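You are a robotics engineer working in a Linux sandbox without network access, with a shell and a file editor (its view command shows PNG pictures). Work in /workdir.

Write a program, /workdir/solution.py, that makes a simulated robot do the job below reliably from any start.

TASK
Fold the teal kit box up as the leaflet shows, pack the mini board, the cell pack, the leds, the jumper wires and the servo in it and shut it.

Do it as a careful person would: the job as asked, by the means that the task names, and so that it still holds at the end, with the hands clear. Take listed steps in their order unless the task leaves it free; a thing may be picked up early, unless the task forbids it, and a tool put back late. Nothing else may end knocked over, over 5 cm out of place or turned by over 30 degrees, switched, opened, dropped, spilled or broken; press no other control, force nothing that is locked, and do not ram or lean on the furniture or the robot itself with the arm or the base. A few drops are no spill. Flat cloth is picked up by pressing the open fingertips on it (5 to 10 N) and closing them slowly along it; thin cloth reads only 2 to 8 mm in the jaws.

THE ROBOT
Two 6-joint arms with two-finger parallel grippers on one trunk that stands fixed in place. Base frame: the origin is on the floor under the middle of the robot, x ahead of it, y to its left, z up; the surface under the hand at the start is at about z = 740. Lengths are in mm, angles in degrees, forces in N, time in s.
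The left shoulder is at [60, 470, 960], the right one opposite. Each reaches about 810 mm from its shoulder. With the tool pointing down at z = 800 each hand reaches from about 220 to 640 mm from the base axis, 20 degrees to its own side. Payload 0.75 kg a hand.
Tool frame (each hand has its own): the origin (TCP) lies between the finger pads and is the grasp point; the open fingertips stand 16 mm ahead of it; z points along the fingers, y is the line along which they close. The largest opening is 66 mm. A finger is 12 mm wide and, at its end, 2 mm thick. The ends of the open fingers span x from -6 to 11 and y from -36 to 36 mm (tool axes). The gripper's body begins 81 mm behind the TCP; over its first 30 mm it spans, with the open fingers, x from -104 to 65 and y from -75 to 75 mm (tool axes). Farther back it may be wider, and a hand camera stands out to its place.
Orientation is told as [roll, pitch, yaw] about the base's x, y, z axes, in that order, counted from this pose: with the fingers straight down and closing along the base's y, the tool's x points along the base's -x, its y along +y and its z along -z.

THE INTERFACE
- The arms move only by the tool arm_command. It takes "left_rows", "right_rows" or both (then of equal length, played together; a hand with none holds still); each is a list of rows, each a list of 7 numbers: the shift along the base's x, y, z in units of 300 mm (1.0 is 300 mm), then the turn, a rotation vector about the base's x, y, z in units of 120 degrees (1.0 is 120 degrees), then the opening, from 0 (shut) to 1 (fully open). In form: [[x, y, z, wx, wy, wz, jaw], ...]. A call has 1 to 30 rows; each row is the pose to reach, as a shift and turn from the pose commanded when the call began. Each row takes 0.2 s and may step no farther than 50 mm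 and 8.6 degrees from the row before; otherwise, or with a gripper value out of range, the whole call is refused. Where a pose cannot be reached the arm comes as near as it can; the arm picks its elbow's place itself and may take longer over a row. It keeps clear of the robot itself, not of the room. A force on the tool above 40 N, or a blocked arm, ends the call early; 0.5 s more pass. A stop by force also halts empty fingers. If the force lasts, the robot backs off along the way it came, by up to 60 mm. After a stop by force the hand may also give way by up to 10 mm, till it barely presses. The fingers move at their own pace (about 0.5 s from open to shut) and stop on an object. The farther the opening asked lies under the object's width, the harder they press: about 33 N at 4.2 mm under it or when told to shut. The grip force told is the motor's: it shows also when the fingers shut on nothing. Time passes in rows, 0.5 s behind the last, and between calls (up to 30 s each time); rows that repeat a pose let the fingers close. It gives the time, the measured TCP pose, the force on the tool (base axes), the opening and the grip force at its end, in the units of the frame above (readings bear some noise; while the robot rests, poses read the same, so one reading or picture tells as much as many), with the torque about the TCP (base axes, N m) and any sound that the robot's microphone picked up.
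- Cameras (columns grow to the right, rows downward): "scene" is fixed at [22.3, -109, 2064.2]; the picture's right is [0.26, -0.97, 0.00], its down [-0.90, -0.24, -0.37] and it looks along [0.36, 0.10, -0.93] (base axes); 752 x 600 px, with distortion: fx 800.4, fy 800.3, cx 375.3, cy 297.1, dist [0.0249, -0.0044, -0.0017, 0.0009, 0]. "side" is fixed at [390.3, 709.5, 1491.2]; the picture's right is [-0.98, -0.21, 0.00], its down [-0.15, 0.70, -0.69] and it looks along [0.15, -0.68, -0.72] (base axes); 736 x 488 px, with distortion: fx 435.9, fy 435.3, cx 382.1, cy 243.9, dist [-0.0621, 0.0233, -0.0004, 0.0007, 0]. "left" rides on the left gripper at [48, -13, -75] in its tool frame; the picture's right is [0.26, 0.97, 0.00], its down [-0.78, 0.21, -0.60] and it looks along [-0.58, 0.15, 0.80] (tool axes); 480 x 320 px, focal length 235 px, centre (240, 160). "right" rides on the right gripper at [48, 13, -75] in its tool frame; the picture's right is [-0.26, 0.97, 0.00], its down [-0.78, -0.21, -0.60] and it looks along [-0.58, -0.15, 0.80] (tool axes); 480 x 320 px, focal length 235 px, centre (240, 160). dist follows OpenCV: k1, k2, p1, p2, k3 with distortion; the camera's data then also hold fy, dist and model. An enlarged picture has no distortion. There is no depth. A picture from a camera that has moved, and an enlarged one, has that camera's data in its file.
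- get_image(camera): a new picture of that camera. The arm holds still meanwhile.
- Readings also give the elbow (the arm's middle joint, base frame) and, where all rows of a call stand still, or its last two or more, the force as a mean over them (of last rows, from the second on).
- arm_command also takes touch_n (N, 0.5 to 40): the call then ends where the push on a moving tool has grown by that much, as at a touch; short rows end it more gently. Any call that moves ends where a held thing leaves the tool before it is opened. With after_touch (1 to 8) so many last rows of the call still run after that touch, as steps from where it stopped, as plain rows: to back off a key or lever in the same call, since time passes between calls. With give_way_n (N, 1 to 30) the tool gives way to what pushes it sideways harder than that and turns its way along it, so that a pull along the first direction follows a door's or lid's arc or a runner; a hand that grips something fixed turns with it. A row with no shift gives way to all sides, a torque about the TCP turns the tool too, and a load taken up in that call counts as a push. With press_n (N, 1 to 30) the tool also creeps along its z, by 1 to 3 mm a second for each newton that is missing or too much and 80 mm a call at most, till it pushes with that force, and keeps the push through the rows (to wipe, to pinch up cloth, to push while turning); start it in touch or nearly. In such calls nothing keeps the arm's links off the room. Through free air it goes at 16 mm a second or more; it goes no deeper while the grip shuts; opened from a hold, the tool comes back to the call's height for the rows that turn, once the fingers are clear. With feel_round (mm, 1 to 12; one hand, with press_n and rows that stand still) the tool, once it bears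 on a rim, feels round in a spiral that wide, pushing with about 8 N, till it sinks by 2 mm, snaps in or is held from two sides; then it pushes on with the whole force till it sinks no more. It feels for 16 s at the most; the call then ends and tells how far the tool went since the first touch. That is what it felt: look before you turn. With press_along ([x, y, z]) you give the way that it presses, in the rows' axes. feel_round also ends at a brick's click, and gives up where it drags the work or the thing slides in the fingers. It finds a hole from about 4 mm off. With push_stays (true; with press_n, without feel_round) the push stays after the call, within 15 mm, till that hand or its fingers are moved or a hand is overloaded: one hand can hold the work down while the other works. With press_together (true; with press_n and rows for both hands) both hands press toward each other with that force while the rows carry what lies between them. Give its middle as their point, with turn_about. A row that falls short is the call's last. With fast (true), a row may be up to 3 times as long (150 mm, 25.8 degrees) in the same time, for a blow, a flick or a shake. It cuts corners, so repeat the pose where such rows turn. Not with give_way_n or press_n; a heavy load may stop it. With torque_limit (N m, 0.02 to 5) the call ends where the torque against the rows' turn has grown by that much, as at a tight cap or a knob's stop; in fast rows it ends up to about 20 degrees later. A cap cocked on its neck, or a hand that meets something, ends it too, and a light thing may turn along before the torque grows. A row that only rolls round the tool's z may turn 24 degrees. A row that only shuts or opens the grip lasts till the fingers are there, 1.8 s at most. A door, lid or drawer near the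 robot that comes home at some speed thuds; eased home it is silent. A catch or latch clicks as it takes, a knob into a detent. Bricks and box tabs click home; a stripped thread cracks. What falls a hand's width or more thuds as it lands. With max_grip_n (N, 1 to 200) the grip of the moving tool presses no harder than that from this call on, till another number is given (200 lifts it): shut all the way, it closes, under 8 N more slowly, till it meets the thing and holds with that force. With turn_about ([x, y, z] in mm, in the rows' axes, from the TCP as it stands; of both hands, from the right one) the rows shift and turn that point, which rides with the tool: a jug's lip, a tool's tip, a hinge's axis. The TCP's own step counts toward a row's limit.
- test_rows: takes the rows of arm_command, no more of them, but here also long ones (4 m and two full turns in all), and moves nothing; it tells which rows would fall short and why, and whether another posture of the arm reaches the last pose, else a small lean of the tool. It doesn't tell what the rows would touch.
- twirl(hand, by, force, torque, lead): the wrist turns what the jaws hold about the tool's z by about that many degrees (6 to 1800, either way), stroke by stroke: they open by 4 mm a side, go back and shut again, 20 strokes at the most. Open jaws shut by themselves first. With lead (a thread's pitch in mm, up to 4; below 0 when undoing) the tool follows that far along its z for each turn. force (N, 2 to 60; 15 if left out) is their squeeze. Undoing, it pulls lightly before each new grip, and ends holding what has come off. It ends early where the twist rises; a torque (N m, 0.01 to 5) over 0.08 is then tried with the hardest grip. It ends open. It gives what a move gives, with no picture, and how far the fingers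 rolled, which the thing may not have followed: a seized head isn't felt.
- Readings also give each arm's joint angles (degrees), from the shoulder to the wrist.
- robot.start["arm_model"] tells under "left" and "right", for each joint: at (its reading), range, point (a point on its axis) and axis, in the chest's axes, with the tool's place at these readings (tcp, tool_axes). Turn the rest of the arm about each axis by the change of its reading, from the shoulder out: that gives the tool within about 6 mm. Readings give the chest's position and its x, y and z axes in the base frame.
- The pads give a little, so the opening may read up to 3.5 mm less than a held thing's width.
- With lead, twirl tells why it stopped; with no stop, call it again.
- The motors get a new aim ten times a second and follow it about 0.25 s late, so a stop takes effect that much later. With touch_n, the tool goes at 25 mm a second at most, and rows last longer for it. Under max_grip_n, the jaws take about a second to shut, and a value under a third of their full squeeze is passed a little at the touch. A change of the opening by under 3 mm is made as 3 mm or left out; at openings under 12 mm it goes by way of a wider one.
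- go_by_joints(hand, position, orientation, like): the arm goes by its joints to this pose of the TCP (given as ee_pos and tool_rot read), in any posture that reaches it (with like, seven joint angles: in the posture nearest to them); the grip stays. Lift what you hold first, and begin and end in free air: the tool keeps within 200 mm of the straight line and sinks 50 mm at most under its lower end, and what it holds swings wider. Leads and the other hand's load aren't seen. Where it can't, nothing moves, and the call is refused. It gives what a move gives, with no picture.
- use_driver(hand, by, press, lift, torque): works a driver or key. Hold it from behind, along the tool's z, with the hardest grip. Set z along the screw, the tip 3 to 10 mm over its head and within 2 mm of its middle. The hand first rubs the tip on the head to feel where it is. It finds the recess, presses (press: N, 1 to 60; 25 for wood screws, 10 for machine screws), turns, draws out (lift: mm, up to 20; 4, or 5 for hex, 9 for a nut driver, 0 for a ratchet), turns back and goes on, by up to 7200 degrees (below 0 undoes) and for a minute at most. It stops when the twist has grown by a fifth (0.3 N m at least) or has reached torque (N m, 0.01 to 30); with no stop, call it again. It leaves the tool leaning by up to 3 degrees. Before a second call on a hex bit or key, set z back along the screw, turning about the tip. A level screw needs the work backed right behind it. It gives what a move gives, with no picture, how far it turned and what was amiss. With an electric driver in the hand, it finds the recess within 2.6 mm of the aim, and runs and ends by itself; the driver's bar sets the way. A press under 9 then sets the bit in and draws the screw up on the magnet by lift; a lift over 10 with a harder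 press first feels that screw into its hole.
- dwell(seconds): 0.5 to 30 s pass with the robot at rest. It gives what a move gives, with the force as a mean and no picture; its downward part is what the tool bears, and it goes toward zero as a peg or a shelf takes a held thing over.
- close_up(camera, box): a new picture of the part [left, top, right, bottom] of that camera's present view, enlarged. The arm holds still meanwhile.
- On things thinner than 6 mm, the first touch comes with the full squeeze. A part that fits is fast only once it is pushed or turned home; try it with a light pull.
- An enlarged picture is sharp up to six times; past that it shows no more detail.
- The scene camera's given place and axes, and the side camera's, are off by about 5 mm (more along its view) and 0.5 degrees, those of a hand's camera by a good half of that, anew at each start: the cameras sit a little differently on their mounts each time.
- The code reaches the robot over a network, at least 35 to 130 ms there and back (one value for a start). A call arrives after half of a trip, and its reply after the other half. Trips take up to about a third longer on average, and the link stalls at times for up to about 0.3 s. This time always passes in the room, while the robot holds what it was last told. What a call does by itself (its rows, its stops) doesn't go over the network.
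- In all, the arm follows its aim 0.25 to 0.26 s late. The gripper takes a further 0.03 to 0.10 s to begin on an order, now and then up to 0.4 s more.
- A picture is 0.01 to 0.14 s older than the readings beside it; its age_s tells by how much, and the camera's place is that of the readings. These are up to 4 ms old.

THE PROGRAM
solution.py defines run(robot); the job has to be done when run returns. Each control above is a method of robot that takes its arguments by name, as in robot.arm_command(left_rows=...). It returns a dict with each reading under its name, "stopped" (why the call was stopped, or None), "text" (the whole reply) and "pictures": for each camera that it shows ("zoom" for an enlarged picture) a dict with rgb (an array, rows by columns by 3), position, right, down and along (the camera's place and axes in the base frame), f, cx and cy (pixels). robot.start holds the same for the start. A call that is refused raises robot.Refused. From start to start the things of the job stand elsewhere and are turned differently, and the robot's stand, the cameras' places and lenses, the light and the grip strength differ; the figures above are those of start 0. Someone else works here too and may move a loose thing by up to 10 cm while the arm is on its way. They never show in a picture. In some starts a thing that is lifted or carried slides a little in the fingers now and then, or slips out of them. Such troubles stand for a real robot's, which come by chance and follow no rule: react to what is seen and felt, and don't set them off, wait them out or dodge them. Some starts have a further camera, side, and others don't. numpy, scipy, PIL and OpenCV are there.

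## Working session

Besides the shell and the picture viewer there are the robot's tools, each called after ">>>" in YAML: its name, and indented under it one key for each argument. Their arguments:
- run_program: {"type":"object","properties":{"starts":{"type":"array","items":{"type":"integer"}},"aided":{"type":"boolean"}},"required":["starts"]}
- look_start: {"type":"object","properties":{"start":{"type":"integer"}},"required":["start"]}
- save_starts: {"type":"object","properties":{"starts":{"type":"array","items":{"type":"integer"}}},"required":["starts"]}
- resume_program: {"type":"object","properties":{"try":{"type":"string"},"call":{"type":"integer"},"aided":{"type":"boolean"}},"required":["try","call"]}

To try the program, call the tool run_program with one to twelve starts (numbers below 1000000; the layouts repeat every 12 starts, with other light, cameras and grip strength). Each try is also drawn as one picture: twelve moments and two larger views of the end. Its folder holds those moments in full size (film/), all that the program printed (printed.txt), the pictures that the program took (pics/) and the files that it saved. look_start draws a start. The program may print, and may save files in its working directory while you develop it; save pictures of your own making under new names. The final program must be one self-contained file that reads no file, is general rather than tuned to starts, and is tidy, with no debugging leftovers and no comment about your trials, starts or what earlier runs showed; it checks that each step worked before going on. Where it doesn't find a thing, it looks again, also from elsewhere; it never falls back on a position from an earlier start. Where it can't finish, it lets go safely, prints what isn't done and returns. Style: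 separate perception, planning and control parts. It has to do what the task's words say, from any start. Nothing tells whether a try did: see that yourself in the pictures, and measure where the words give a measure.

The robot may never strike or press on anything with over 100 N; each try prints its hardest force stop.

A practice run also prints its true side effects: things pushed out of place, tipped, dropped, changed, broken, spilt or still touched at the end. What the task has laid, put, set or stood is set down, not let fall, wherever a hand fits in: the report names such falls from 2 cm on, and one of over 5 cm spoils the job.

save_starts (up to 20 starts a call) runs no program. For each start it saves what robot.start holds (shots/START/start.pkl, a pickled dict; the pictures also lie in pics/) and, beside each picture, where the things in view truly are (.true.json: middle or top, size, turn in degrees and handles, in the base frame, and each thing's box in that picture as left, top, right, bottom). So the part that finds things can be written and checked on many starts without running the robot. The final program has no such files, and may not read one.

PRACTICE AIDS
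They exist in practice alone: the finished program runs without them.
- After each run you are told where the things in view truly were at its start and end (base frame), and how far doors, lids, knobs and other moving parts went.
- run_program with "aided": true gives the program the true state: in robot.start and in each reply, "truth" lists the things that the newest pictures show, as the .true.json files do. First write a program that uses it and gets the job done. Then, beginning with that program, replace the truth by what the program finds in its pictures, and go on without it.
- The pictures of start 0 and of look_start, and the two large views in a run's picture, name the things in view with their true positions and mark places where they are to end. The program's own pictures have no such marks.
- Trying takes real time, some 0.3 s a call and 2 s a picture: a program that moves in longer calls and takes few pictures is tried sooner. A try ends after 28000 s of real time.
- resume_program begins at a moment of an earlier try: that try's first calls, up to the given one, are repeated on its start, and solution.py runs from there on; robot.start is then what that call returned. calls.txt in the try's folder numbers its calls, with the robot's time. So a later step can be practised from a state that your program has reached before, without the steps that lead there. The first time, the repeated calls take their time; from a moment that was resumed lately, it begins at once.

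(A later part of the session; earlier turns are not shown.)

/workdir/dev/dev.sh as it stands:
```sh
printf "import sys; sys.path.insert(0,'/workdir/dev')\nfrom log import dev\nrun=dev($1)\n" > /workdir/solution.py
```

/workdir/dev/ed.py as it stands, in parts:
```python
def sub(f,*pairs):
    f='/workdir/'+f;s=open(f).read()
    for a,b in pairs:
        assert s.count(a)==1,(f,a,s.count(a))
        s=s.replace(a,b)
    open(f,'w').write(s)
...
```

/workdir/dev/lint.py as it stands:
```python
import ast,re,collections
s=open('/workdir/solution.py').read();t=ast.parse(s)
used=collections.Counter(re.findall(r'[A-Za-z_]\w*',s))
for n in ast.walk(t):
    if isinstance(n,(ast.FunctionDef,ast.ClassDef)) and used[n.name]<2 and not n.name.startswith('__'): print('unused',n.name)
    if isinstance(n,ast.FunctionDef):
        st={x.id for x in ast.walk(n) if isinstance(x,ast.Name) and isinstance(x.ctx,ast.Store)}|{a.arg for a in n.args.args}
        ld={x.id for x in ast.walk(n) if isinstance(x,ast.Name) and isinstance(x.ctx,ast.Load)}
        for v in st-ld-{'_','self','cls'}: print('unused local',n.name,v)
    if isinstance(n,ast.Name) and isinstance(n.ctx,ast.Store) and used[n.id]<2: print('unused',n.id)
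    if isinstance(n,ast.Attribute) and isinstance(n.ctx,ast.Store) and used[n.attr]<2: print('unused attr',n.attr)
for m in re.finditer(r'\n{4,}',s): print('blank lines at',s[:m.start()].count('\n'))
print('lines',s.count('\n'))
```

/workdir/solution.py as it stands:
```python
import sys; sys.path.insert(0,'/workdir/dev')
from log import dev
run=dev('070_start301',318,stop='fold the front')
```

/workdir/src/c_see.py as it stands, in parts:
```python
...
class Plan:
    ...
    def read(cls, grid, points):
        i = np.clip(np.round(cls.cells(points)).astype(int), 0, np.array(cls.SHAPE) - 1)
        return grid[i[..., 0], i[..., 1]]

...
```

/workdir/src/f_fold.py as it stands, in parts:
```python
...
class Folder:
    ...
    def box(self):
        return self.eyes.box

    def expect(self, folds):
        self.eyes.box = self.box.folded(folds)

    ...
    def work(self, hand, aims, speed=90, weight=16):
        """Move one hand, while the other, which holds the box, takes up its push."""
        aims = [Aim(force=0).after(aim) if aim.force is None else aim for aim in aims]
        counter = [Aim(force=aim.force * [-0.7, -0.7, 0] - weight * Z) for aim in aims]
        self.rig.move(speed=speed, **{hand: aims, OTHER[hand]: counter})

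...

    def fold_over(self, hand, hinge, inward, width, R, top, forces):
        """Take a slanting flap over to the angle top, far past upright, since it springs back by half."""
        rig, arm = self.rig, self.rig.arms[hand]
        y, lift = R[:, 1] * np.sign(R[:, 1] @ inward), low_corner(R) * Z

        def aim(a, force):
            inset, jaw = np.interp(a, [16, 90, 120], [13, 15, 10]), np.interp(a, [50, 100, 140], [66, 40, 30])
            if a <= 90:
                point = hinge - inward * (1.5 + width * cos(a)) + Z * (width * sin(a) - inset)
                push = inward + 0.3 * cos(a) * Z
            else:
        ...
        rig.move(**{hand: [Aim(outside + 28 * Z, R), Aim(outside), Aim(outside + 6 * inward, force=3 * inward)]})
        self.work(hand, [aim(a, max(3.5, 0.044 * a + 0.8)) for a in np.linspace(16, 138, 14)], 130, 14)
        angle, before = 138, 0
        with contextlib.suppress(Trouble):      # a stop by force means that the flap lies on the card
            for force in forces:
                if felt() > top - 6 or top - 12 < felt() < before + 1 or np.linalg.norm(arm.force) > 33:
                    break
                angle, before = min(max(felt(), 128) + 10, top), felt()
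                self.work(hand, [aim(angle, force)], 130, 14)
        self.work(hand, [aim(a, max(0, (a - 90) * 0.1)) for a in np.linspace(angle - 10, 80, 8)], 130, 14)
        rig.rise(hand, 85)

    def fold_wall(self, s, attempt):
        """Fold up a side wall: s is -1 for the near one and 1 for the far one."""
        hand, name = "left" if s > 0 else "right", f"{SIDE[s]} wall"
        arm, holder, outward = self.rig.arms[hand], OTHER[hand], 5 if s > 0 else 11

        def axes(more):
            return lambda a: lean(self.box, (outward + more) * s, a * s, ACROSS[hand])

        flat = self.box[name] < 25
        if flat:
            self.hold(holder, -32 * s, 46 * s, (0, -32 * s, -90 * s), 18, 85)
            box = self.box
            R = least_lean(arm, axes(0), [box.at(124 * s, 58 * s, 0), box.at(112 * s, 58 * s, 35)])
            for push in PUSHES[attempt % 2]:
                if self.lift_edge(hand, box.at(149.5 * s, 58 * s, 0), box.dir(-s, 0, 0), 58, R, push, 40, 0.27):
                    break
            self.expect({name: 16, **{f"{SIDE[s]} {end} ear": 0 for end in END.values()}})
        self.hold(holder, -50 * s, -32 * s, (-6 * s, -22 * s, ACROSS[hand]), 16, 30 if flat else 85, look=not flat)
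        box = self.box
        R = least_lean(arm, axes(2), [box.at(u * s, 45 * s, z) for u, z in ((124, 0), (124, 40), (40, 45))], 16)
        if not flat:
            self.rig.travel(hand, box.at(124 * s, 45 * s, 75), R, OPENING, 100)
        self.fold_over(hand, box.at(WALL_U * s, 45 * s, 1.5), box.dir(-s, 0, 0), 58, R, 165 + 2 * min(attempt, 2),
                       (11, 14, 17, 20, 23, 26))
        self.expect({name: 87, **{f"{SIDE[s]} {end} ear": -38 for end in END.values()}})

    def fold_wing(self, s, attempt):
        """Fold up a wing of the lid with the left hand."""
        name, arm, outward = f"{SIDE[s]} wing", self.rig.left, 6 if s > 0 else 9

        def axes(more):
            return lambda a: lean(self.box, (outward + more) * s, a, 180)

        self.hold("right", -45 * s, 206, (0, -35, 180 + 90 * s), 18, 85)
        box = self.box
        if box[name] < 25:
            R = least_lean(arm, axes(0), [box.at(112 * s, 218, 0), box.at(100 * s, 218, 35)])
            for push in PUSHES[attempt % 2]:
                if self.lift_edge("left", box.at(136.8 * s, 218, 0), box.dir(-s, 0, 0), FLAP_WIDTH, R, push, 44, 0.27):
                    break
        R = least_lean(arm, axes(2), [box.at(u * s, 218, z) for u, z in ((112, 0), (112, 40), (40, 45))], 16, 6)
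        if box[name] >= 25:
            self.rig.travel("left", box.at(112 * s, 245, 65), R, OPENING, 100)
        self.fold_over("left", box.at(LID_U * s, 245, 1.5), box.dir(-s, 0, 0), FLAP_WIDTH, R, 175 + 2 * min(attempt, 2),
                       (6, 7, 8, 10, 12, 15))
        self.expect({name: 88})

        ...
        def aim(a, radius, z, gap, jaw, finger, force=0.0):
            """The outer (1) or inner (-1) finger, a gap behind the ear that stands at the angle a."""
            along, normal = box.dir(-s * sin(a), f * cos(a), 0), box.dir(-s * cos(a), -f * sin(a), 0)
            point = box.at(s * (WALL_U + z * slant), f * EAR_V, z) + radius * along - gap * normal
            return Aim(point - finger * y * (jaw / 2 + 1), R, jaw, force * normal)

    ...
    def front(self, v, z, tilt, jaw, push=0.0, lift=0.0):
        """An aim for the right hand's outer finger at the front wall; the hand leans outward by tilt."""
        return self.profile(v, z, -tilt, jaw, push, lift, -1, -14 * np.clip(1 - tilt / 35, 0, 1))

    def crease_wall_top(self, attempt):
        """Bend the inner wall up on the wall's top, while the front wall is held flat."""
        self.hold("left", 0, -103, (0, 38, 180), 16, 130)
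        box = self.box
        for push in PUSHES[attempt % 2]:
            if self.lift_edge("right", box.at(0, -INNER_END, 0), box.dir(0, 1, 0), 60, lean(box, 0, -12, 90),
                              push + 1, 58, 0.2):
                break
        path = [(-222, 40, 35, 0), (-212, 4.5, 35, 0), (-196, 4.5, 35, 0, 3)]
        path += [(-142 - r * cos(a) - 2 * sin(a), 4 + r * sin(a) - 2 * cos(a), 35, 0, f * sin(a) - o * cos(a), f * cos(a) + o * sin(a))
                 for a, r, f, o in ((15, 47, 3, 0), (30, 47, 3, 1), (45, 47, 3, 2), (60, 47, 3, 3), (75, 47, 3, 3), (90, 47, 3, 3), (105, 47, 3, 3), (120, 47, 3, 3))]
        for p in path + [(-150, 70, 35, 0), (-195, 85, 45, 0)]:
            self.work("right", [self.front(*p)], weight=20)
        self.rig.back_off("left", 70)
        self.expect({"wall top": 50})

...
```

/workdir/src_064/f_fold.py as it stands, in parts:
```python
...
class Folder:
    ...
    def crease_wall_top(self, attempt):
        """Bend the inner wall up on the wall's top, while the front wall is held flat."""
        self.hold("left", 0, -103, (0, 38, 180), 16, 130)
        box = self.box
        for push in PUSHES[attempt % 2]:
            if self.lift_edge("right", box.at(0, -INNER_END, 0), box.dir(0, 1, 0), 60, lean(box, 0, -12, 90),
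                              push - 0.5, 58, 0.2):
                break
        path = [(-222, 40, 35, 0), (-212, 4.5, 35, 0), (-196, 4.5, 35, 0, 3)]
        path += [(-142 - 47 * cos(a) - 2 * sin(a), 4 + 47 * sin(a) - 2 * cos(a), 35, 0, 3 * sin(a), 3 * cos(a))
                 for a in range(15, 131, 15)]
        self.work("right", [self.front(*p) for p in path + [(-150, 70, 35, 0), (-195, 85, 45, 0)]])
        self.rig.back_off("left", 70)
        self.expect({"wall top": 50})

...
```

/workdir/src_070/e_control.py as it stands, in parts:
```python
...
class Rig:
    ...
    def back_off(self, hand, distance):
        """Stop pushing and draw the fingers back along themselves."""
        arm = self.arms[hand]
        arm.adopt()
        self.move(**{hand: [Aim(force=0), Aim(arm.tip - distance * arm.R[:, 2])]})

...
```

```bash
cd /workdir && python3 - <<'E'
import sys,re
sys.path.insert(0,'dev')
from ed import *
s=open('src/f_fold.py').read()
a=s.index("        path += [(-142 - r * cos(a)");b=s.index('        self.rig.back_off("left", 70)\n        self.expect({"wall top": 50})')
s=s[:a]+'''        for a in range(15, 121, 15):
            draw = min(a / 15 - 1, 3)       # drawing the flap outward makes the lower of its two creases give
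            path.append((-142 - 47 * cos(a) - 2 * sin(a), 4 + 47 * sin(a) - 2 * cos(a), 35, 0,
                         3 * sin(a) - draw * cos(a), 3 * cos(a) + draw * sin(a)))
        self.work("right", [self.front(*p) for p in path + [(-150, 70, 35, 0), (-195, 85, 45, 0)]], weight=20)
'''+s[b:]
open('src/f_fold.py','w').write(s)
sub('src/f_fold.py',
("push + 1, 58, 0.2)","push - 0.5, 58, 0.2)"),
('''    def fold_over(self, hand, hinge, inward, width, R, top, forces):
        """Take a slanting flap over to the angle top, far past upright, since it springs back by half."""
''','''    def fold_over(self, hand, hinge, inward, width, R, top, forces, firm=0):
        """Take a slanting flap over to the angle top, far past upright, since it springs back by half.

        It goes there with rising forces, and is then pressed until the hand feels at least the force firm.
        """
'''),
('''                self.work(hand, [aim(angle, force)], 130, 14)
        self.work(''','''                self.work(hand, [aim(angle, force)], 130, 14)
            for _ in range(4):
                if np.linalg.norm(arm.force) < firm:
                    angle += 3
                    self.work(hand, [aim(angle, np.linalg.norm(arm.aim.force) + 1.5)], 130, 14)
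        self.work('''),
('''58, R, 165 + 2 * min(attempt, 2),
                       (11, 14, 17, 20, 23, 26))''','''58, R, 163,
                       (11, 14, 17, 20, 23, 26), 30.5 + min(attempt, 3))'''),
('''        self.fold_over("left", box.at(LID_U * s, 245, 1.5), box.dir(-s, 0, 0), FLAP_WIDTH, R, 175 + 2 * min(attempt, 2),
                       (6, 7, 8, 10, 12, 15))''','''        self.fold_over("left", box.at(LID_U * s, 245, 1.5), box.dir(-s, 0, 0), FLAP_WIDTH, R,
                       175 + 2 * min(attempt, 2), (6, 7, 8, 10, 12, 15))'''))
E
sed -n 131,172p src/f_fold.py; sh dev/dev.sh "'070_start301',318,stop='near wing'"
```

```text
    def fold_over(self, hand, hinge, inward, width, R, top, forces, firm=0):
        """Take a slanting flap over to the angle top, far past upright, since it springs back by half.

        It goes there with rising forces, and is then pressed until the hand feels at least the force firm.
        """
        rig, arm = self.rig, self.rig.arms[hand]
        y, lift = R[:, 1] * np.sign(R[:, 1] @ inward), low_corner(R) * Z

        def aim(a, force):
            inset, jaw = np.interp(a, [16, 90, 120], [13, 15, 10]), np.interp(a, [50, 100, 140], [66, 40, 30])
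            if a <= 90:
                point = hinge - inward * (1.5 + width * cos(a)) + Z * (width * sin(a) - inset)
                push = inward + 0.3 * cos(a) * Z
            else:
                push = inward * sin(a) + Z * cos(a)
                point = hinge + (width - inset) * (Z * sin(a) - inward * cos(a)) - 1.5 * push
            return Aim(point + y * jaw / 2 + lift, jaw=jaw, force=force * push)

        def felt():
            p = arm.tip - y * arm.aim.jaw / 2 - lift - hinge
            return np.degrees(np.arctan2(p[2], -p @ inward) + np.arcsin(1.5 / np.hypot(p[2], p @ inward)))

        outside = hinge - inward * (width + 6) + y * OPENING / 2 + lift
        rig.move(**{hand: [Aim(outside + 28 * Z, R), Aim(outside), Aim(outside + 6 * inward, force=3 * inward)]})
        self.work(hand, [aim(a, max(3.5, 0.044 * a + 0.8)) for a in np.linspace(16, 138, 14)], 130, 14)
        angle, before = 138, 0
        with contextlib.suppress(Trouble):      # a stop by force means that the flap lies on the card
            for force in forces:
                if felt() > top - 6 or top - 12 < felt() < before + 1 or np.linalg.norm(arm.force) > 33:
                    break
                angle, before = min(max(felt(), 128) + 10, top), felt()
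                self.work(hand, [aim(angle, force)], 130, 14)
            for _ in range(4):
                if np.linalg.norm(arm.force) < firm:
                    angle += 3
                    self.work(hand, [aim(angle, np.linalg.norm(arm.aim.force) + 1.5)], 130, 14)
        self.work(hand, [aim(a, max(0, (a - 90) * 0.1)) for a in np.linspace(angle - 10, 80, 8)], 130, 14)
        rig.rise(hand, 85)

    def fold_wall(self, s, attempt):
        """Fold up a side wall: s is -1 for the near one and 1 for the far one."""
```

>>> run_program:
  starts: [301]
  aided: true

```text
start 301: the program ran to its end; ended at 197 s after 250 calls; force stops 0; side effects: none; picture: runs/073_start301/film.png
truly, at the start (base frame, mm): teal kit box middle [393.0, 57.0, 741.0], turned 0.0 degrees; mini board middle [374.0, -249.0, 748.0], turned 89.0 degrees; teal kit box inside top [393.0, 58.0, 743.0], turned 0.0 degrees; cell pack middle [541.0, -192.0, 748.0], turned -86.0 degrees; leds middle [306.0, -263.0, 748.0], turned -120.0 degrees; jumper wires middle [489.0, -269.0, 748.0], turned -23.0 degrees; servo middle [565.0, -290.0, 749.0], turned 101.0 degrees; teal kit box left side middle [272.0, 58.0, 741.0], turned to 0.0 degrees (shut 90.0, open 0.0); teal kit box left front ear middle [271.0, -50.0, 741.0], turned to -0.0 degrees (shut 90.0, open 0.0); teal kit box left back ear middle [273.0, 165.0, 741.0], turned to 0.0 degrees (shut 90.0, open 0.0); teal kit box front wall middle [392.0, -54.0, 741.0], turned to -0.0 degrees (shut 90.0, open 0.0); teal kit box back wall middle [394.0, 168.0, 741.0], turned to -0.0 degrees (shut 90.0, open 0.0); teal kit box wall top middle [392.0, -86.0, 741.0], turned to -0.0 degrees (shut 90.0, open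 0.0); teal kit box inner wall middle [391.0, -118.0, 741.0], turned to -0.0 degrees (shut 90.0, open 0.0); teal kit box right side middle [513.0, 56.0, 741.0], turned to -0.0 degrees (shut 90.0, open 0.0); teal kit box left lid wing middle [285.0, 277.0, 741.0], turned to 0.0 degrees (shut 90.0, open 0.0)
truly, at the end (base frame, mm): teal kit box middle [392.0, 57.0, 742.0], turned 0.0 degrees; mini board middle [394.0, -270.0, 748.0], turned 0.0 degrees; teal kit box inside top [392.0, 58.0, 743.0], turned 0.0 degrees; cell pack middle [541.0, -192.0, 748.0], turned -86.0 degrees; leds middle [305.0, -262.0, 748.0], turned 180.0 degrees; jumper wires middle [489.0, -269.0, 748.0], turned -23.0 degrees; servo middle [565.0, -290.0, 749.0], turned 101.0 degrees; green keycap middle [295.0, 542.0, 746.0], turned -88.0 degrees; white keycap middle [347.0, 543.0, 746.0], turned -96.0 degrees; purple keycap middle [295.0, 492.0, 746.0], turned -92.0 degrees; blue keycap middle [347.0, 493.0, 746.0], turned -94.0 degrees; pink keycap middle [399.0, 542.0, 746.0], turned -89.0 degrees; orange keycap middle [295.0, 443.0, 746.0], turned -87.0 degrees; yellow keycap middle [399.0, 493.0, 746.0], turned -83.0 degrees; red keycap middle [347.0, 443.0, 746.0], turned -90.0 degrees; keypad case middle [395.0, 663.0, 757.0], turned -90.0 degrees
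truly, parts that move: teal kit box left side turns from 90 (shut) to 0 (open) degrees: 0 at the start, 0 to 0 on the way, 0 at the end; teal kit box left front ear turns from 90 (shut) to 0 (open) degrees: -0 at the start, -0 to -0 on the way, 0 at the end; teal kit box left back ear turns from 90 (shut) to 0 (open) degrees: 0 at the start, 0 to 0 on the way, 0 at the end; teal kit box front wall turns from 90 (shut) to 0 (open) degrees: -0 at the start, -0 to -0 on the way, 0 at the end; teal kit box back wall turns from 90 (shut) to 0 (open) degrees: -0 at the start, -0.1 to -0 on the way, -0 at the end; teal kit box wall top turns from 90 (shut) to 0 (open) degrees: -0 at the start, -0 to -0 on the way, -0 at the end; teal kit box inner wall turns from 90 (shut) to 0 (open) degrees: -0 at the start, -0 to -0 on the way, -0 at the end; teal kit box right side turns from 90 (shut) to 0 (open) degrees: -0 at the start, -0 to -0 on the way, -0 at the end
move the box for the front: the box does not look as it should
move the box for the front: the box does not look as it should
move the box for the front: the box does not look as it should
move the box for the front: the box does not look as it should
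move the box for the front: the box does not look as it should
move the box for the front: the box does not look as it should
```

```bash
cd /workdir && sh dev/dev.sh && cat solution.py | head -40 && wc -l src/* && cat dev/brief.sh dev/build.sh
```

```text
import sys; sys.path.insert(0,'/workdir/dev')
from log import dev
run=dev()
    10 src/0_head.txt
   214 src/a_base.py
   147 src/b_box.py
   477 src/c_see.py
   258 src/d_plan.py
   256 src/e_control.py
   451 src/f_fold.py
   118 src/g_pack.py
   220 src/h_job.py
  2151 total
# one short paragraph per run: steps taken more than once, troubles, end state
for R in $(ls -d /workdir/runs/${1:-$(ls /workdir/runs | tail -1 | cut -c1-3)}*); do echo "# $(basename $R) $(grep '^==' $R/log.txt | sed -E 's/^== [0-9]+ //; s/ \(sim.*//' | sort | uniq -c | awk '$1>1{$1=$1"x"; printf "%s; ",$0}')"
grep -E '^(!!|ERR|DONE)' $R/log.txt | sed "s/[{}']//g; s/: /=/g" | cut -c1-200 | uniq -c | sed 's/^ *1 //'; done
cd /workdir; cat src/0_head.txt > solution.py; first=1; for f in src/[a-h]*.py; do [ -z "$first" ] && echo >> solution.py; first=; cat $f >> solution.py; done
awk 'length>120{print "long "FNR}' solution.py; python3 dev/lint.py
```

```bash
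cd /workdir && cat src/f_fold.py
```

```text
# ======================================================================== folding

PUSHES = ((9.5, 11), (8, 9.5))      # newtons on a flap's edge, in a first and in a second attempt


class Folder:
    """The hand movements that fold and shut the box. One hand holds it down while the other works."""

    def __init__(self, rig, eyes):
        self.rig, self.eyes = rig, eyes

    @property
    def box(self):
        return self.eyes.box

    def expect(self, folds):
        self.eyes.box = self.box.folded(folds)

    def press(self, hand, u, v, tilt, force, height, level=0.0, look=True):
        """Set the shut fingertips on the card and press. tilt: the lean toward u and v, and the closing azimuth."""
        arm = self.rig.arms[hand]
        (u, v, _), R = plan_press(arm, self.box, np.array([u, v, level]), tilt, height)
        self.rig.travel(hand, arm.nearest(self.box.at(u, v, height), R), R, 0, height)
        if look:
            self.eyes.see_unmoved()
        spot = self.box.at(u, v, level + low_corner(R))
        self.rig.move(**{hand: Aim(spot + 14 * Z)})
        self.rig.move(speed=30, **{hand: [Aim(spot + 1.5 * Z), Aim(force=-force * Z)]})

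    def hold(self, *where, **how):
        """Press the box down, and make sure that it has stayed in its place."""
        self.press(*where, **how)
        self.eyes.see_unmoved()

    def work(self, hand, aims, speed=90, weight=16):
        """Move one hand, while the other, which holds the box, takes up its push."""
        aims = [Aim(force=0).after(aim) if aim.force is None else aim for aim in aims]
        counter = [Aim(force=aim.force * [-0.7, -0.7, 0] - weight * Z) for aim in aims]
        self.rig.move(speed=speed, **{hand: aims, OTHER[hand]: counter})

    def profile(self, v, z, tilt, jaw, push=0.0, lift=0.0, finger=1, forward=0.0):
        """An aim in the box's middle plane, for the finger on the +v (1) or the -v (-1) side.

        The hand leans toward +v by tilt, and exerts push along +v and lift upward.
        """
        R = lean(self.box, forward, tilt, 90)
        return Aim(self.box.at(0, v, z) - finger * R[:, 1] * jaw / 2, R, jaw, self.box.dir(0, push, lift))

    # ---------------------------------------------------------------- moving the box

    def touch(self, hand):
        """Press lightly on the hand's own end of the blank; gives the joints and the fingertips' true height."""
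        box, arm = self.box, self.rig.arms[hand]
        if hand == "left":
            self.press(hand, 0, 200, (-6, 12, 90), 7, 100)
        else:       # in the middle of a flat panel, since a fingertip sticks in a crease
            v = next((v for v, bent in ((-174, max(box["front wall"], box["wall top"])), (-111, box["front wall"]))
                      if bent < 12 and box.at(0, v, 0)[0] > 290), 0)
            self.press(hand, 0, v, (-6, -18, 45 if v else 0), 7, 100)
        return arm.q.copy(), TABLE + CARD + low_corner(arm.R) + 0.5

    def drag(self, path):
        """Slide the blank through some frames under the fingertips of both hands."""
        rig = self.rig
        for hand in HANDS:
            self.touch(hand)
        self.eyes.see_unmoved()
        for frame in path + path[-1:] * 2:
            if self.box.is_near(frame, 4, 1.5):
                continue
            goals = {h: frame.at(self.box.local(arm.tip)) for h, arm in rig.arms.items()}
            for arm in rig.arms.values():
                arm.adopt()
            rig.move(speed=60, **{h: [Aim(force=unit(goals[h] - arm.tip + 1e-6) * 4.5 - 7 * Z), Aim(goals[h])]
                                  for h, arm in rig.arms.items()})
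            for _ in range(2):
                short = {h: (goals[h] - arm.tip) * [1, 1, 0] for h, arm in rig.arms.items()}
                if max(map(np.linalg.norm, short.values())) > 2:
                    rig.move(speed=60, **{h: Aim(arm.aim.tip + 1.2 * short[h]) for h, arm in rig.arms.items()})
            self.eyes.box = self.box.put(frame)
            self.eyes.look()
        for arm in rig.arms.values():
            arm.adopt()
        rig.move(**{h: [Aim(force=0), Aim(arm.tip + 90 * Z)] for h, arm in rig.arms.items()})

    def tow(self, path):
        """Slide the finished tray through some frames by its front wall."""
        rig, arm = self.rig, self.rig.right
        grip = np.array([0, -78, 44])
        R = least_lean(arm, lambda a: lean(self.box, -a, 0, 90), [f.at(grip) for f in [self.box] + path], 6, 20)
        rig.travel("right", self.box.at(grip) - 50 * R[:, 2], R, 40, 110)
        self.eyes.see_unmoved()
        start = self.box
        rig.move(speed=60, hold=3, right=[Aim(start.at(grip)), Aim(jaw=0, force=-Z)])
        rig.move(speed=60, hold=2, right=[Aim(f.at(grip), f.R @ start.R.T @ R) for f in path])
        self.eyes.box = start.put(path[-1])
        rig.move(hold=2, right=Aim(jaw=36, force=0))
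        rig.back_off("right", 50)

    # ---------------------------------------------------------------- flaps

    def lift_edge(self, hand, edge, inward, width, R, push, peak, stiffness):
        """Raise a flap that lies flat: one fingertip pushes on its edge and takes it up by friction.

        The flap then keeps a slant, so that a finger gets under it. Gives whether the finger kept its hold.
        """
        rig, arm = self.rig, self.rig.arms[hand]
        to_middle = R[:, 1] * np.sign(R[:, 1] @ inward) * OPENING / 2 + low_corner(R) * Z
        outside, down = edge - 7 * inward + to_middle, Z
        rig.travel(hand, outside + 10 * Z, R, OPENING, 80)
        rig.move(speed=30, **{hand: Aim(outside - Z, force=-2 * Z)})
        if Plan.read(self.eyes.table.inside, edge) < 8 or (arm.tip - outside)[2] < -4:      # over the table's edge
            down, level = 0 * Z, outside[2] - 3
            rig.move(speed=30, **{hand: Aim(outside - 3 * Z, force=0)})
        else:
            level = arm.tip[2] - 1.5
        rig.move(speed=30, **{hand: Aim(np.r_[outside[:2], level] + 7 * inward, force=5 * inward - down)})
        arm.adopt()
        rig.move(**{hand: Aim(force=push * inward - down), OTHER[hand]: Aim(force=-0.7 * push * inward - 18 * Z)})
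        start, path = arm.tip, []
        for a in np.linspace(0, peak, 11)[1:]:
            along, normal = inward * cos(a) - Z * sin(a), inward * sin(a) + Z * cos(a)
            path.append(Aim(start + width * (inward - along), force=push * along + min(a, 20) * stiffness * normal))
        rig.move(**{hand: path})
        held = (arm.tip - arm.aim.tip) @ inward < 12 and (arm.tip - arm.aim.tip) @ along < 4.5
        height = max(20, 0.8 * (arm.tip - to_middle - edge)[2])
        rig.move(**{hand: [Aim(arm.aim.tip - 8 * inward, force=0), Aim(edge - 5 * inward + height * Z + to_middle)],
                    OTHER[hand]: Aim(force=-14 * Z)})
        return held

    def fold_over(self, hand, hinge, inward, width, R, top, forces, firm=0):
        """Take a slanting flap over to the angle top, far past upright, since it springs back by half.

        It goes there with rising forces, and is then pressed until the hand feels at least the force firm.
        """
        rig, arm = self.rig, self.rig.arms[hand]
        y, lift = R[:, 1] * np.sign(R[:, 1] @ inward), low_corner(R) * Z

        def aim(a, force):
            inset, jaw = np.interp(a, [16, 90, 120], [13, 15, 10]), np.interp(a, [50, 100, 140], [66, 40, 30])
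            if a <= 90:
                point = hinge - inward * (1.5 + width * cos(a)) + Z * (width * sin(a) - inset)
                push = inward + 0.3 * cos(a) * Z
            else:
                push = inward * sin(a) + Z * cos(a)
                point = hinge + (width - inset) * (Z * sin(a) - inward * cos(a)) - 1.5 * push
            return Aim(point + y * jaw / 2 + lift, jaw=jaw, force=force * push)

        def felt():
            p = arm.tip - y * arm.aim.jaw / 2 - lift - hinge
            return np.degrees(np.arctan2(p[2], -p @ inward) + np.arcsin(1.5 / np.hypot(p[2], p @ inward)))

        outside = hinge - inward * (width + 6) + y * OPENING / 2 + lift
        rig.move(**{hand: [Aim(outside + 28 * Z, R), Aim(outside), Aim(outside + 6 * inward, force=3 * inward)]})
        self.work(hand, [aim(a, max(3.5, 0.044 * a + 0.8)) for a in np.linspace(16, 138, 14)], 130, 14)
        angle, before = 138, 0
        with contextlib.suppress(Trouble):      # a stop by force means that the flap lies on the card
            for force in forces:
                if felt() > top - 6 or top - 12 < felt() < before + 1 or np.linalg.norm(arm.force) > 33:
                    break
                angle, before = min(max(felt(), 128) + 10, top), felt()
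                self.work(hand, [aim(angle, force)], 130, 14)
            for _ in range(4):
                if np.linalg.norm(arm.force) < firm:
                    angle += 3
                    self.work(hand, [aim(angle, np.linalg.norm(arm.aim.force) + 1.5)], 130, 14)
        self.work(hand, [aim(a, max(0, (a - 90) * 0.1)) for a in np.linspace(angle - 10, 80, 8)], 130, 14)
        rig.rise(hand, 85)

    def fold_wall(self, s, attempt):
        """Fold up a side wall: s is -1 for the near one and 1 for the far one."""
        hand, name = "left" if s > 0 else "right", f"{SIDE[s]} wall"
        arm, holder, outward = self.rig.arms[hand], OTHER[hand], 5 if s > 0 else 11

        def axes(more):
            return lambda a: lean(self.box, (outward + more) * s, a * s, ACROSS[hand])

        flat = self.box[name] < 25
        if flat:
            self.hold(holder, -32 * s, 46 * s, (0, -32 * s, -90 * s), 18, 85)
            box = self.box
            R = least_lean(arm, axes(0), [box.at(124 * s, 58 * s, 0), box.at(112 * s, 58 * s, 35)])
            for push in PUSHES[attempt % 2]:
                if self.lift_edge(hand, box.at(149.5 * s, 58 * s, 0), box.dir(-s, 0, 0), 58, R, push, 40, 0.27):
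                    break
            self.expect({name: 16, **{f"{SIDE[s]} {end} ear": 0 for end in END.values()}})
        self.hold(holder, -50 * s, -32 * s, (-6 * s, -22 * s, ACROSS[hand]), 16, 30 if flat else 85, look=not flat)
        box = self.box
        R = least_lean(arm, axes(2), [box.at(u * s, 45 * s, z) for u, z in ((124, 0), (124, 40), (40, 45))], 16)
        if not flat:
            self.rig.travel(hand, box.at(124 * s, 45 * s, 75), R, OPENING, 100)
        self.fold_over(hand, box.at(WALL_U * s, 45 * s, 1.5), box.dir(-s, 0, 0), 58, R, 163,
                       (11, 14, 17, 20, 23, 26), 30.5 + min(attempt, 3))
        self.expect({name: 87, **{f"{SIDE[s]} {end} ear": -38 for end in END.values()}})

    def fold_wing(self, s, attempt):
        """Fold up a wing of the lid with the left hand."""
        name, arm, outward = f"{SIDE[s]} wing", self.rig.left, 6 if s > 0 else 9

        def axes(more):
            return lambda a: lean(self.box, (outward + more) * s, a, 180)

        self.hold("right", -45 * s, 206, (0, -35, 180 + 90 * s), 18, 85)
        box = self.box
        if box[name] < 25:
            R = least_lean(arm, axes(0), [box.at(112 * s, 218, 0), box.at(100 * s, 218, 35)])
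            for push in PUSHES[attempt % 2]:
                if self.lift_edge("left", box.at(136.8 * s, 218, 0), box.dir(-s, 0, 0), FLAP_WIDTH, R, push, 44, 0.27):
                    break
        R = least_lean(arm, axes(2), [box.at(u * s, 218, z) for u, z in ((112, 0), (112, 40), (40, 45))], 16, 6)
        if box[name] >= 25:
            self.rig.travel("left", box.at(112 * s, 245, 65), R, OPENING, 100)
        self.fold_over("left", box.at(LID_U * s, 245, 1.5), box.dir(-s, 0, 0), FLAP_WIDTH, R,
                       175 + 2 * min(attempt, 2), (6, 7, 8, 10, 12, 15))
        self.expect({name: 88})

    def fold_ear(self, s, f):
        """Turn an ear in: s tells the side, f the end (-1 front, 1 back)."""
        hand, name = "left" if f > 0 else "right", f"{SIDE[s]} {END[f]} ear"
        rig, arm = self.rig, self.rig.arms[hand]
        self.hold(OTHER[hand], 0, -40 * f, (0, -24 * f, ACROSS[hand]), 16, 100)
        box, slant = self.box, cos(self.box[f"{SIDE[s]} wall"])
        extremes = ((110, 125, 10), (110, 125, 70), (20, 55, 10), (95, 40, 28), (90, 45, 70))
        R = least_lean(arm, lambda a: lean(box, 0, a * f, ACROSS[hand]),
                       [box.at(s * u, f * v, z) for u, v, z in extremes], 20)
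        y = R[:, 1] * np.sign(R[:, 1] @ box.dir(s, 0, 0))

        def aim(a, radius, z, gap, jaw, finger, force=0.0):
            """The outer (1) or inner (-1) finger, a gap behind the ear that stands at the angle a."""
            along, normal = box.dir(-s * sin(a), f * cos(a), 0), box.dir(-s * cos(a), -f * sin(a), 0)
            point = box.at(s * (WALL_U + z * slant), f * EAR_V, z) + radius * along - gap * normal
            return Aim(point - finger * y * (jaw / 2 + 1), R, jaw, force * normal)

        above = aim(42, 42, 28, 16, OPENING, -1).tip - 42 * R[:, 2]
        if box[name] < 35:
            rig.travel(hand, aim(0, 34, 12, 52, OPENING, 1).tip, R, OPENING, 70)
            rig.move(speed=80, **{hand: [
                *(aim(a, 46, 12, np.interp(a, [0, 90], [0, 8]), np.interp(a, [60, 100], [66, 20]), 1, 2 + 0.012 * a)
                  for a in range(-30, 106, 15)),
                *(aim(a, 46, 12, 10, 20, 1) for a in (90, 70, 50)),
                Aim(aim(50, 46, 12, 14, 20, 1).tip - 58 * R[:, 2]), Aim(above, jaw=OPENING)]})
        else:
            rig.travel(hand, above, R, OPENING, 80)
        rig.move(speed=80, **{hand: [Aim(above + 42 * R[:, 2])] + [aim(a, 42, 28, 9, OPENING, -1, 0.06 * (a - 56))
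                                                                   for a in range(60, 121, 15)]})

        def beside_wall(gap, dv=0, dz=0):
            return box.at(s * (WALL_U + 28 * slant - gap), f * (EAR_V - 34 + dv), 28 + dz)

        rig.move(speed=40, hold=2, **{hand: [Aim(beside_wall(10), jaw=44, force=0), Aim(beside_wall(4), jaw=12)]})
        rig.move(speed=80, **{hand: [Aim(beside_wall(16), jaw=56), Aim(beside_wall(16, 20, 46)),
                                     Aim(beside_wall(12, 70, 50))]})
        self.expect({name: 88})

    # ---------------------------------------------------------------- the front wall

    def front(self, v, z, tilt, jaw, push=0.0, lift=0.0):
        """An aim for the right hand's outer finger at the front wall; the hand leans outward by tilt."""
        return self.profile(v, z, -tilt, jaw, push, lift, -1, -14 * np.clip(1 - tilt / 35, 0, 1))

    def crease_wall_top(self, attempt):
        """Bend the inner wall up on the wall's top, while the front wall is held flat."""
        self.hold("left", 0, -103, (0, 38, 180), 16, 130)
        box = self.box
        for push in PUSHES[attempt % 2]:
            if self.lift_edge("right", box.at(0, -INNER_END, 0), box.dir(0, 1, 0), 60, lean(box, 0, -12, 90),
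                              push - 0.5, 58, 0.2):
                break
        path = [(-222, 40, 35, 0), (-212, 4.5, 35, 0), (-196, 4.5, 35, 0, 3)]
        for a in range(15, 121, 15):
            draw = min(a / 15 - 1, 3)       # drawing the flap outward makes the lower of its two creases give
            path.append((-142 - 47 * cos(a) - 2 * sin(a), 4 + 47 * sin(a) - 2 * cos(a), 35, 0,
                         3 * sin(a) - draw * cos(a), 3 * cos(a) + draw * sin(a)))
        self.work("right", [self.front(*p) for p in path + [(-150, 70, 35, 0), (-195, 85, 45, 0)]], weight=20)
        self.rig.back_off("left", 70)
        self.expect({"wall top": 50})

    def square_walls(self, sides, attempt):
        """Nudge side walls upright, so that the inner wall goes down between them."""
        self.hold("left", 0, 42, (0, 24, 180), 16, 100)
        box = self.box
        R = lean(box, -10, -20, 180)
        for s in sides:
            def beside(gap, dv=0, dz=0):
                return box.at(s * (WALL_U - OPENING / 2 + gap), -35 + dv, 44 + dz)

            wide = 14 + WALL_WIDTH * cos(box[f"{SIDE[s]} wall"])
            self.rig.travel("right", beside(wide, -10, 45), R, OPENING, 100)
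            self.rig.move(right=Aim(beside(wide)))
            self.rig.move(speed=40, right=Aim(beside(-2), force=box.dir(-(2 + min(attempt, 2)) * s, 0, 0)))
            self.rig.move(right=[Aim(beside(14), force=0), Aim(beside(14, -10, 56))])
            self.expect({f"{SIDE[s]} wall": 88})

    def fold_front(self, attempt):
        """Raise the front wall, roll the inner wall over the ears, and press its tabs into their slots."""
        def on_wall(a, radius):
            return -WALL_V - radius * cos(a) - 2.5 * sin(a), 1.5 + radius * sin(a) - 2.5 * cos(a)

        def astride(inner, outer, *force):
            dv, dz = np.subtract(inner, outer)
            return self.front(*outer, np.degrees(np.arctan2(dz, dv)), np.hypot(dv, dz), *force)

        self.hold("left", 0, 42, (0, 24, 180), 16, 100)
        start = self.front(-205, 50, 55, 66)
        self.rig.travel("right", start.tip, start.R, OPENING, 130)
        if self.box["front wall"] < 80:
            self.rig.clicks = 0
        if self.box["wall top"] + self.box["inner wall"] < 75:
            path = [(-185, 14, 55, 66), (-165, 6, 55, 66), (-138, 6, 55, 66, 3)]
            path += [(*on_wall(a, 57), 55, 66, 3, 2 * cos(a)) for a in (10, 20, 30)]
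            path += [(*on_wall(a, 55), 94 - a, 66, 4 * sin(a), 2 * cos(a)) for a in (45, 60, 75, 88)]
            path += [(*on_wall(75, 57), 12, 66), (-112, 112, 12, 66), (-165, 125, 30, 30)]
            self.work("right", [self.front(*p) for p in path])
            self.expect({"front wall": 45, "wall top": 50})
            self.work("right", [astride((-150, 130), (-180, 105)), astride((-150, 90), (-180, 62)),
                                astride((-123, 87), (-160, 52), 2)])
            for step in (((-93, 93), (-133, 53), 2, -1), ((-69, 91), (-109, 51), 2, -1)):
                self.work("right", [astride(*step)])
        else:       # the inner wall is bent over already, so only the front wall is there to push on
            self.work("right", [self.front(-160, 18, 60, 66)]
                      + [self.front(*on_wall(a, 40), 58, 66, 3 * sin(a), 2 * cos(a)) for a in (25, 45, 60, 75)])
        for step in (((-46, 83), (-84, 42), 4, -1), ((-38, 66), (-82, 40), 4, -3), ((-37, 52), (-82, 36), 3, -4),
                     ((-41, 38), (-82, 30), 2, -4), ((-52, 24), (-82, 22), 2, -3)):
            self.work("right", [astride(*step)])
        self.expect({"front wall": 90, "wall top": 90, "inner wall": 90})
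        home = any(self.pinch_inner_wall(roll) for roll in (8, 8, 10, 12, 14))
        self.work("right", [self.front(-88, 22, 0, 24), self.front(-88, 85, 0, 24)])
        if not home:
            raise Trouble("the inner wall does not get to its slots")
        for u in (0, -45, 45):
            if self.rig.clicks < 2 or u == 0:
                self.press_wall_top(u, 16 + 3 * min(attempt, 2))

    def pinch_inner_wall(self, roll):
        """Pinch the inner wall against the front wall, rolling the hand to lift its tabs; whether it lies close."""
        for pinch in ([(-80, 21, 3 - roll, 26, 4)] * 2, [(-79, 21, 3 - roll, 12, 4), (-79, 21, 3 - roll, 7, 4)],
                      [(-79, 21, 0, 7, 6)], [(-79, 21, roll - 3, 7, 8)], [(-79, 21, roll, 7, 8)],
                      [(-81, 22, 3, 5, 4), (-81, 22, -2, 5, 4)], [(-86, 22, 0, 22), (-86, 19, 0, 22)],
                      [(-81, 19, 0, 6)] * 3):
            self.work("right", [self.front(*p) for p in pinch])
        return self.rig.right.width < 10.5

    def press_wall_top(self, u, force):
        """Press the wall's top level, with the fingertips' ends across it."""
        over, top = self.box.at(u, -78, 85), self.box.at(u, -78, WALL_TOP)
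        self.rig.move(speed=60, hold=2, right=[Aim(over, lean(self.box, -12, 0, 0), 0), Aim(top + 2 * Z),
                                               Aim(top, force=-force * Z)])
        self.rig.move(right=[Aim(force=0), Aim(over)])

    # ---------------------------------------------------------------- the lid

    def crease_tuck(self, attempt):
        self.hold("right", 0, 215, (0, -35, 270), 16, 90)
        box = self.box
        for push in PUSHES[attempt % 2]:
            if self.lift_edge("left", box.at(0, TUCK_V + FLAP_WIDTH, 0), box.dir(0, -1, 0), FLAP_WIDTH,
                              lean(box, 0, 12, 90), push, 50, 0.27):
                break
        path = [(362, 40, 35, 0), (352, 4.5, 35, 0), (337, 4.5, 35, 0, -3)]
        path += [(TUCK_V + 38 * cos(a) + 3.5 * sin(a), 1.5 + 38 * sin(a) - 2 * cos(a), 35, 0, -4 * sin(a), 4 * cos(a))
                 for a in range(15, 106, 15)]
        self.work("left", [self.profile(*p) for p in path + [(315, 45, 35, 0), (360, 60, 45, 0)]])
        self.rig.back_off("right", 70)
        self.expect({"tuck": 50})

    def fold_back_wall(self):
        """Take the back wall upright by the lid; it then springs part of the way back."""
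        def on_lid(a, radius):
            return WALL_V + radius * cos(a) + 2.5 * sin(a), 1.5 + radius * sin(a) - 2.5 * cos(a)

        self.hold("right", 0, 0, (0, -24, 0), 16, 110)
        start = self.profile(355, 50, 55, 66)
        self.rig.travel("left", start.tip, start.R, OPENING, 130)
        path = [(335, 9, 55, 66), (304, 9, 55, 66), *((*on_lid(a, 219), 55, 66, 0, 1) for a in (6, 12, 20, 32)),
                (*on_lid(18, 225), 55, 66), (310, 6.5, 55, 66), (275, 6.5, 55, 66),
                *((*on_lid(a, 192), 55, 66, -1, 1) for a in (10, 20, 30, 42, 55)),
                *((*on_lid(a, 197), 48, 66, -1) for a in (68, 80, 98)), (*on_lid(75, 197), 50, 66),
                *((*on_lid(a, radius), 55, 66) for a, radius in ((55, 195), (35, 200), (30, 290)))]
        self.work("left", [self.profile(*p) for p in path])
        self.expect({"back wall": 31, "lid": 0})

    def shut_lid(self):
        """Bring the lid over with the left hand, guide the tuck in with the right, and press the lid home."""
        rig = self.rig

        def on_lid(back, lid, radius, gap=2.0):
            """A point (v, z) behind the lid, with the back wall and the lid at these folds."""
            a = back + lid
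            return np.array([WALL_V + WALL_WIDTH * cos(back) + radius * cos(a) + gap * sin(a),
                             1.5 + WALL_WIDTH * sin(back) + radius * sin(a) - gap * cos(a)])

        def behind(point, tilt, *force):
            """The shut fingers at a point, leaning no more than keeps the gripper off the table."""
            steepest = np.degrees(np.arccos(max((22 - point[1]) / 116, -1))) - 39
            return self.profile(*point, min(tilt, steepest), 0, *force)

        def straddle(lid, weight):
            """One finger on the lid, the other behind the back wall, so that the box cannot slide away."""
            point = on_lid(90, lid, 55)
            return self.profile(*point, np.degrees(np.arccos((85 - point[0]) / 65)), 65, -1, -weight, -1)

        def at_tuck(lid, slope, radius, force):
            along, normal = np.array([-sin(slope), cos(slope)]), np.array([-cos(slope), -sin(slope)])
            point = on_lid(90, lid, LID_LENGTH, 0) + radius * along - 2 * normal
            return Aim(self.box.at(0, *point), force=self.box.dir(0, *(force * normal)))

        def tuck_in(push):
            """Bend the tuck under and lower the lid. Gives whether it sank, and did not land on the front wall."""
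            rig.move(speed=60, left=straddle(62, 3), right=self.profile(-135, 110, -20, 0))
            overbend = ((-130, 88, -18, 0), (-100, 82, -18, 0, 1), (-80, 74, -20, 0, 3), (-60, 72, -28, 0, 5),
                        (-42, 73, -40, 0, 6), (-42, 73, -40, 0, 6), (-70, 74, -40, 0), (-125, 82, -40, 0),
                        (-125, 120, -40, 0))
            rig.move(speed=70, right=[self.profile(*p) for p in overbend])      # so that it springs back less
            rig.move(speed=60, hold=1, right=[at_tuck(63, slope, 39, share * push)
                                              for slope, share in ((110, 0), (135, 0.15), (155, 0.6), (172, 1))])
            for lid, slope, radius in ((66, 176, 39), (70, 179, 37), (75, 179, 33)):
                rig.move(speed=40, left=straddle(lid, 3), right=at_tuck(lid, slope, radius, push))
            rig.move(right=[Aim(box.at(0, -100, 85), force=0), Aim(box.at(0, -110, 130))])
            rig.move(speed=40, left=straddle(82, 4))
            return rig.left.tip[2] < rig.left.aim.tip[2] + 4

        self.hold("right", 0, -82, (0, -40, 0), 14, 110, level=WALL_TOP - 4)      # across the crease, not along it
        box = self.box
        back, lid = box["back wall"], box["lid"]
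        if lid < 20:
            first = np.maximum(on_lid(back, lid, 125, 30), [0, 25])
            path = [behind(first + [85, 0], 70), behind(first, 70)]
            path += [behind(on_lid(a, lid, 130), np.interp(a, [40, 85], [70, 47]), -1)
                     for a in np.linspace(back, 90, 7)]
            path += [behind(on_lid(90, 5, 100, 3.5), 45, -1), behind(on_lid(90, 15, 70, 3.5), 45, -2),
                     self.profile(*on_lid(90, 35, 55), 42, 30, -3, -1, -1)]
        else:
            path = [behind(on_lid(back, lid, 30, 60), 45)]
            path += [behind(on_lid(a, min(lid, 45), 30), 45, -3) for a in np.linspace(back, 90, 4)]
        rig.travel("left", path[0].tip, path[0].R, 0, 220)
        rig.move(speed=90, left=path[1:] + [self.profile(*on_lid(90, 48, 55), 40, 64, -3, -3, -1)])
        self.expect({"back wall": 90, "lid": 48})
        rig.right.adopt()
        rig.move(right=[Aim(force=0), Aim(box.at(0, -105, 88)), Aim(box.at(0, -135, 135)),
                        Aim(R=lean(box, 0, -40, 90))])
        try:
            if not any(tuck_in(push) for push in (5, 6.5, 8)):
                raise Trouble("the tuck does not go into the box")
            rig.move(right=[Aim(box.at(0, -55, 120)), Aim(box.at(0, -55, 85))])
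            rig.move(speed=30, hold=1, left=straddle(90, 2), right=[Aim(box.at(0, -60, 63)), Aim(force=-8 * Z)])
        finally:        # a lid that springs open must not catch on the right hand
            rig.back_off("right", 40)
            rig.move(right=Aim(box.at(0, -165, 125)))
            rig.back_off("left", 70)
        self.expect({"back wall": 89, "lid": 92, "tuck": 87})
```

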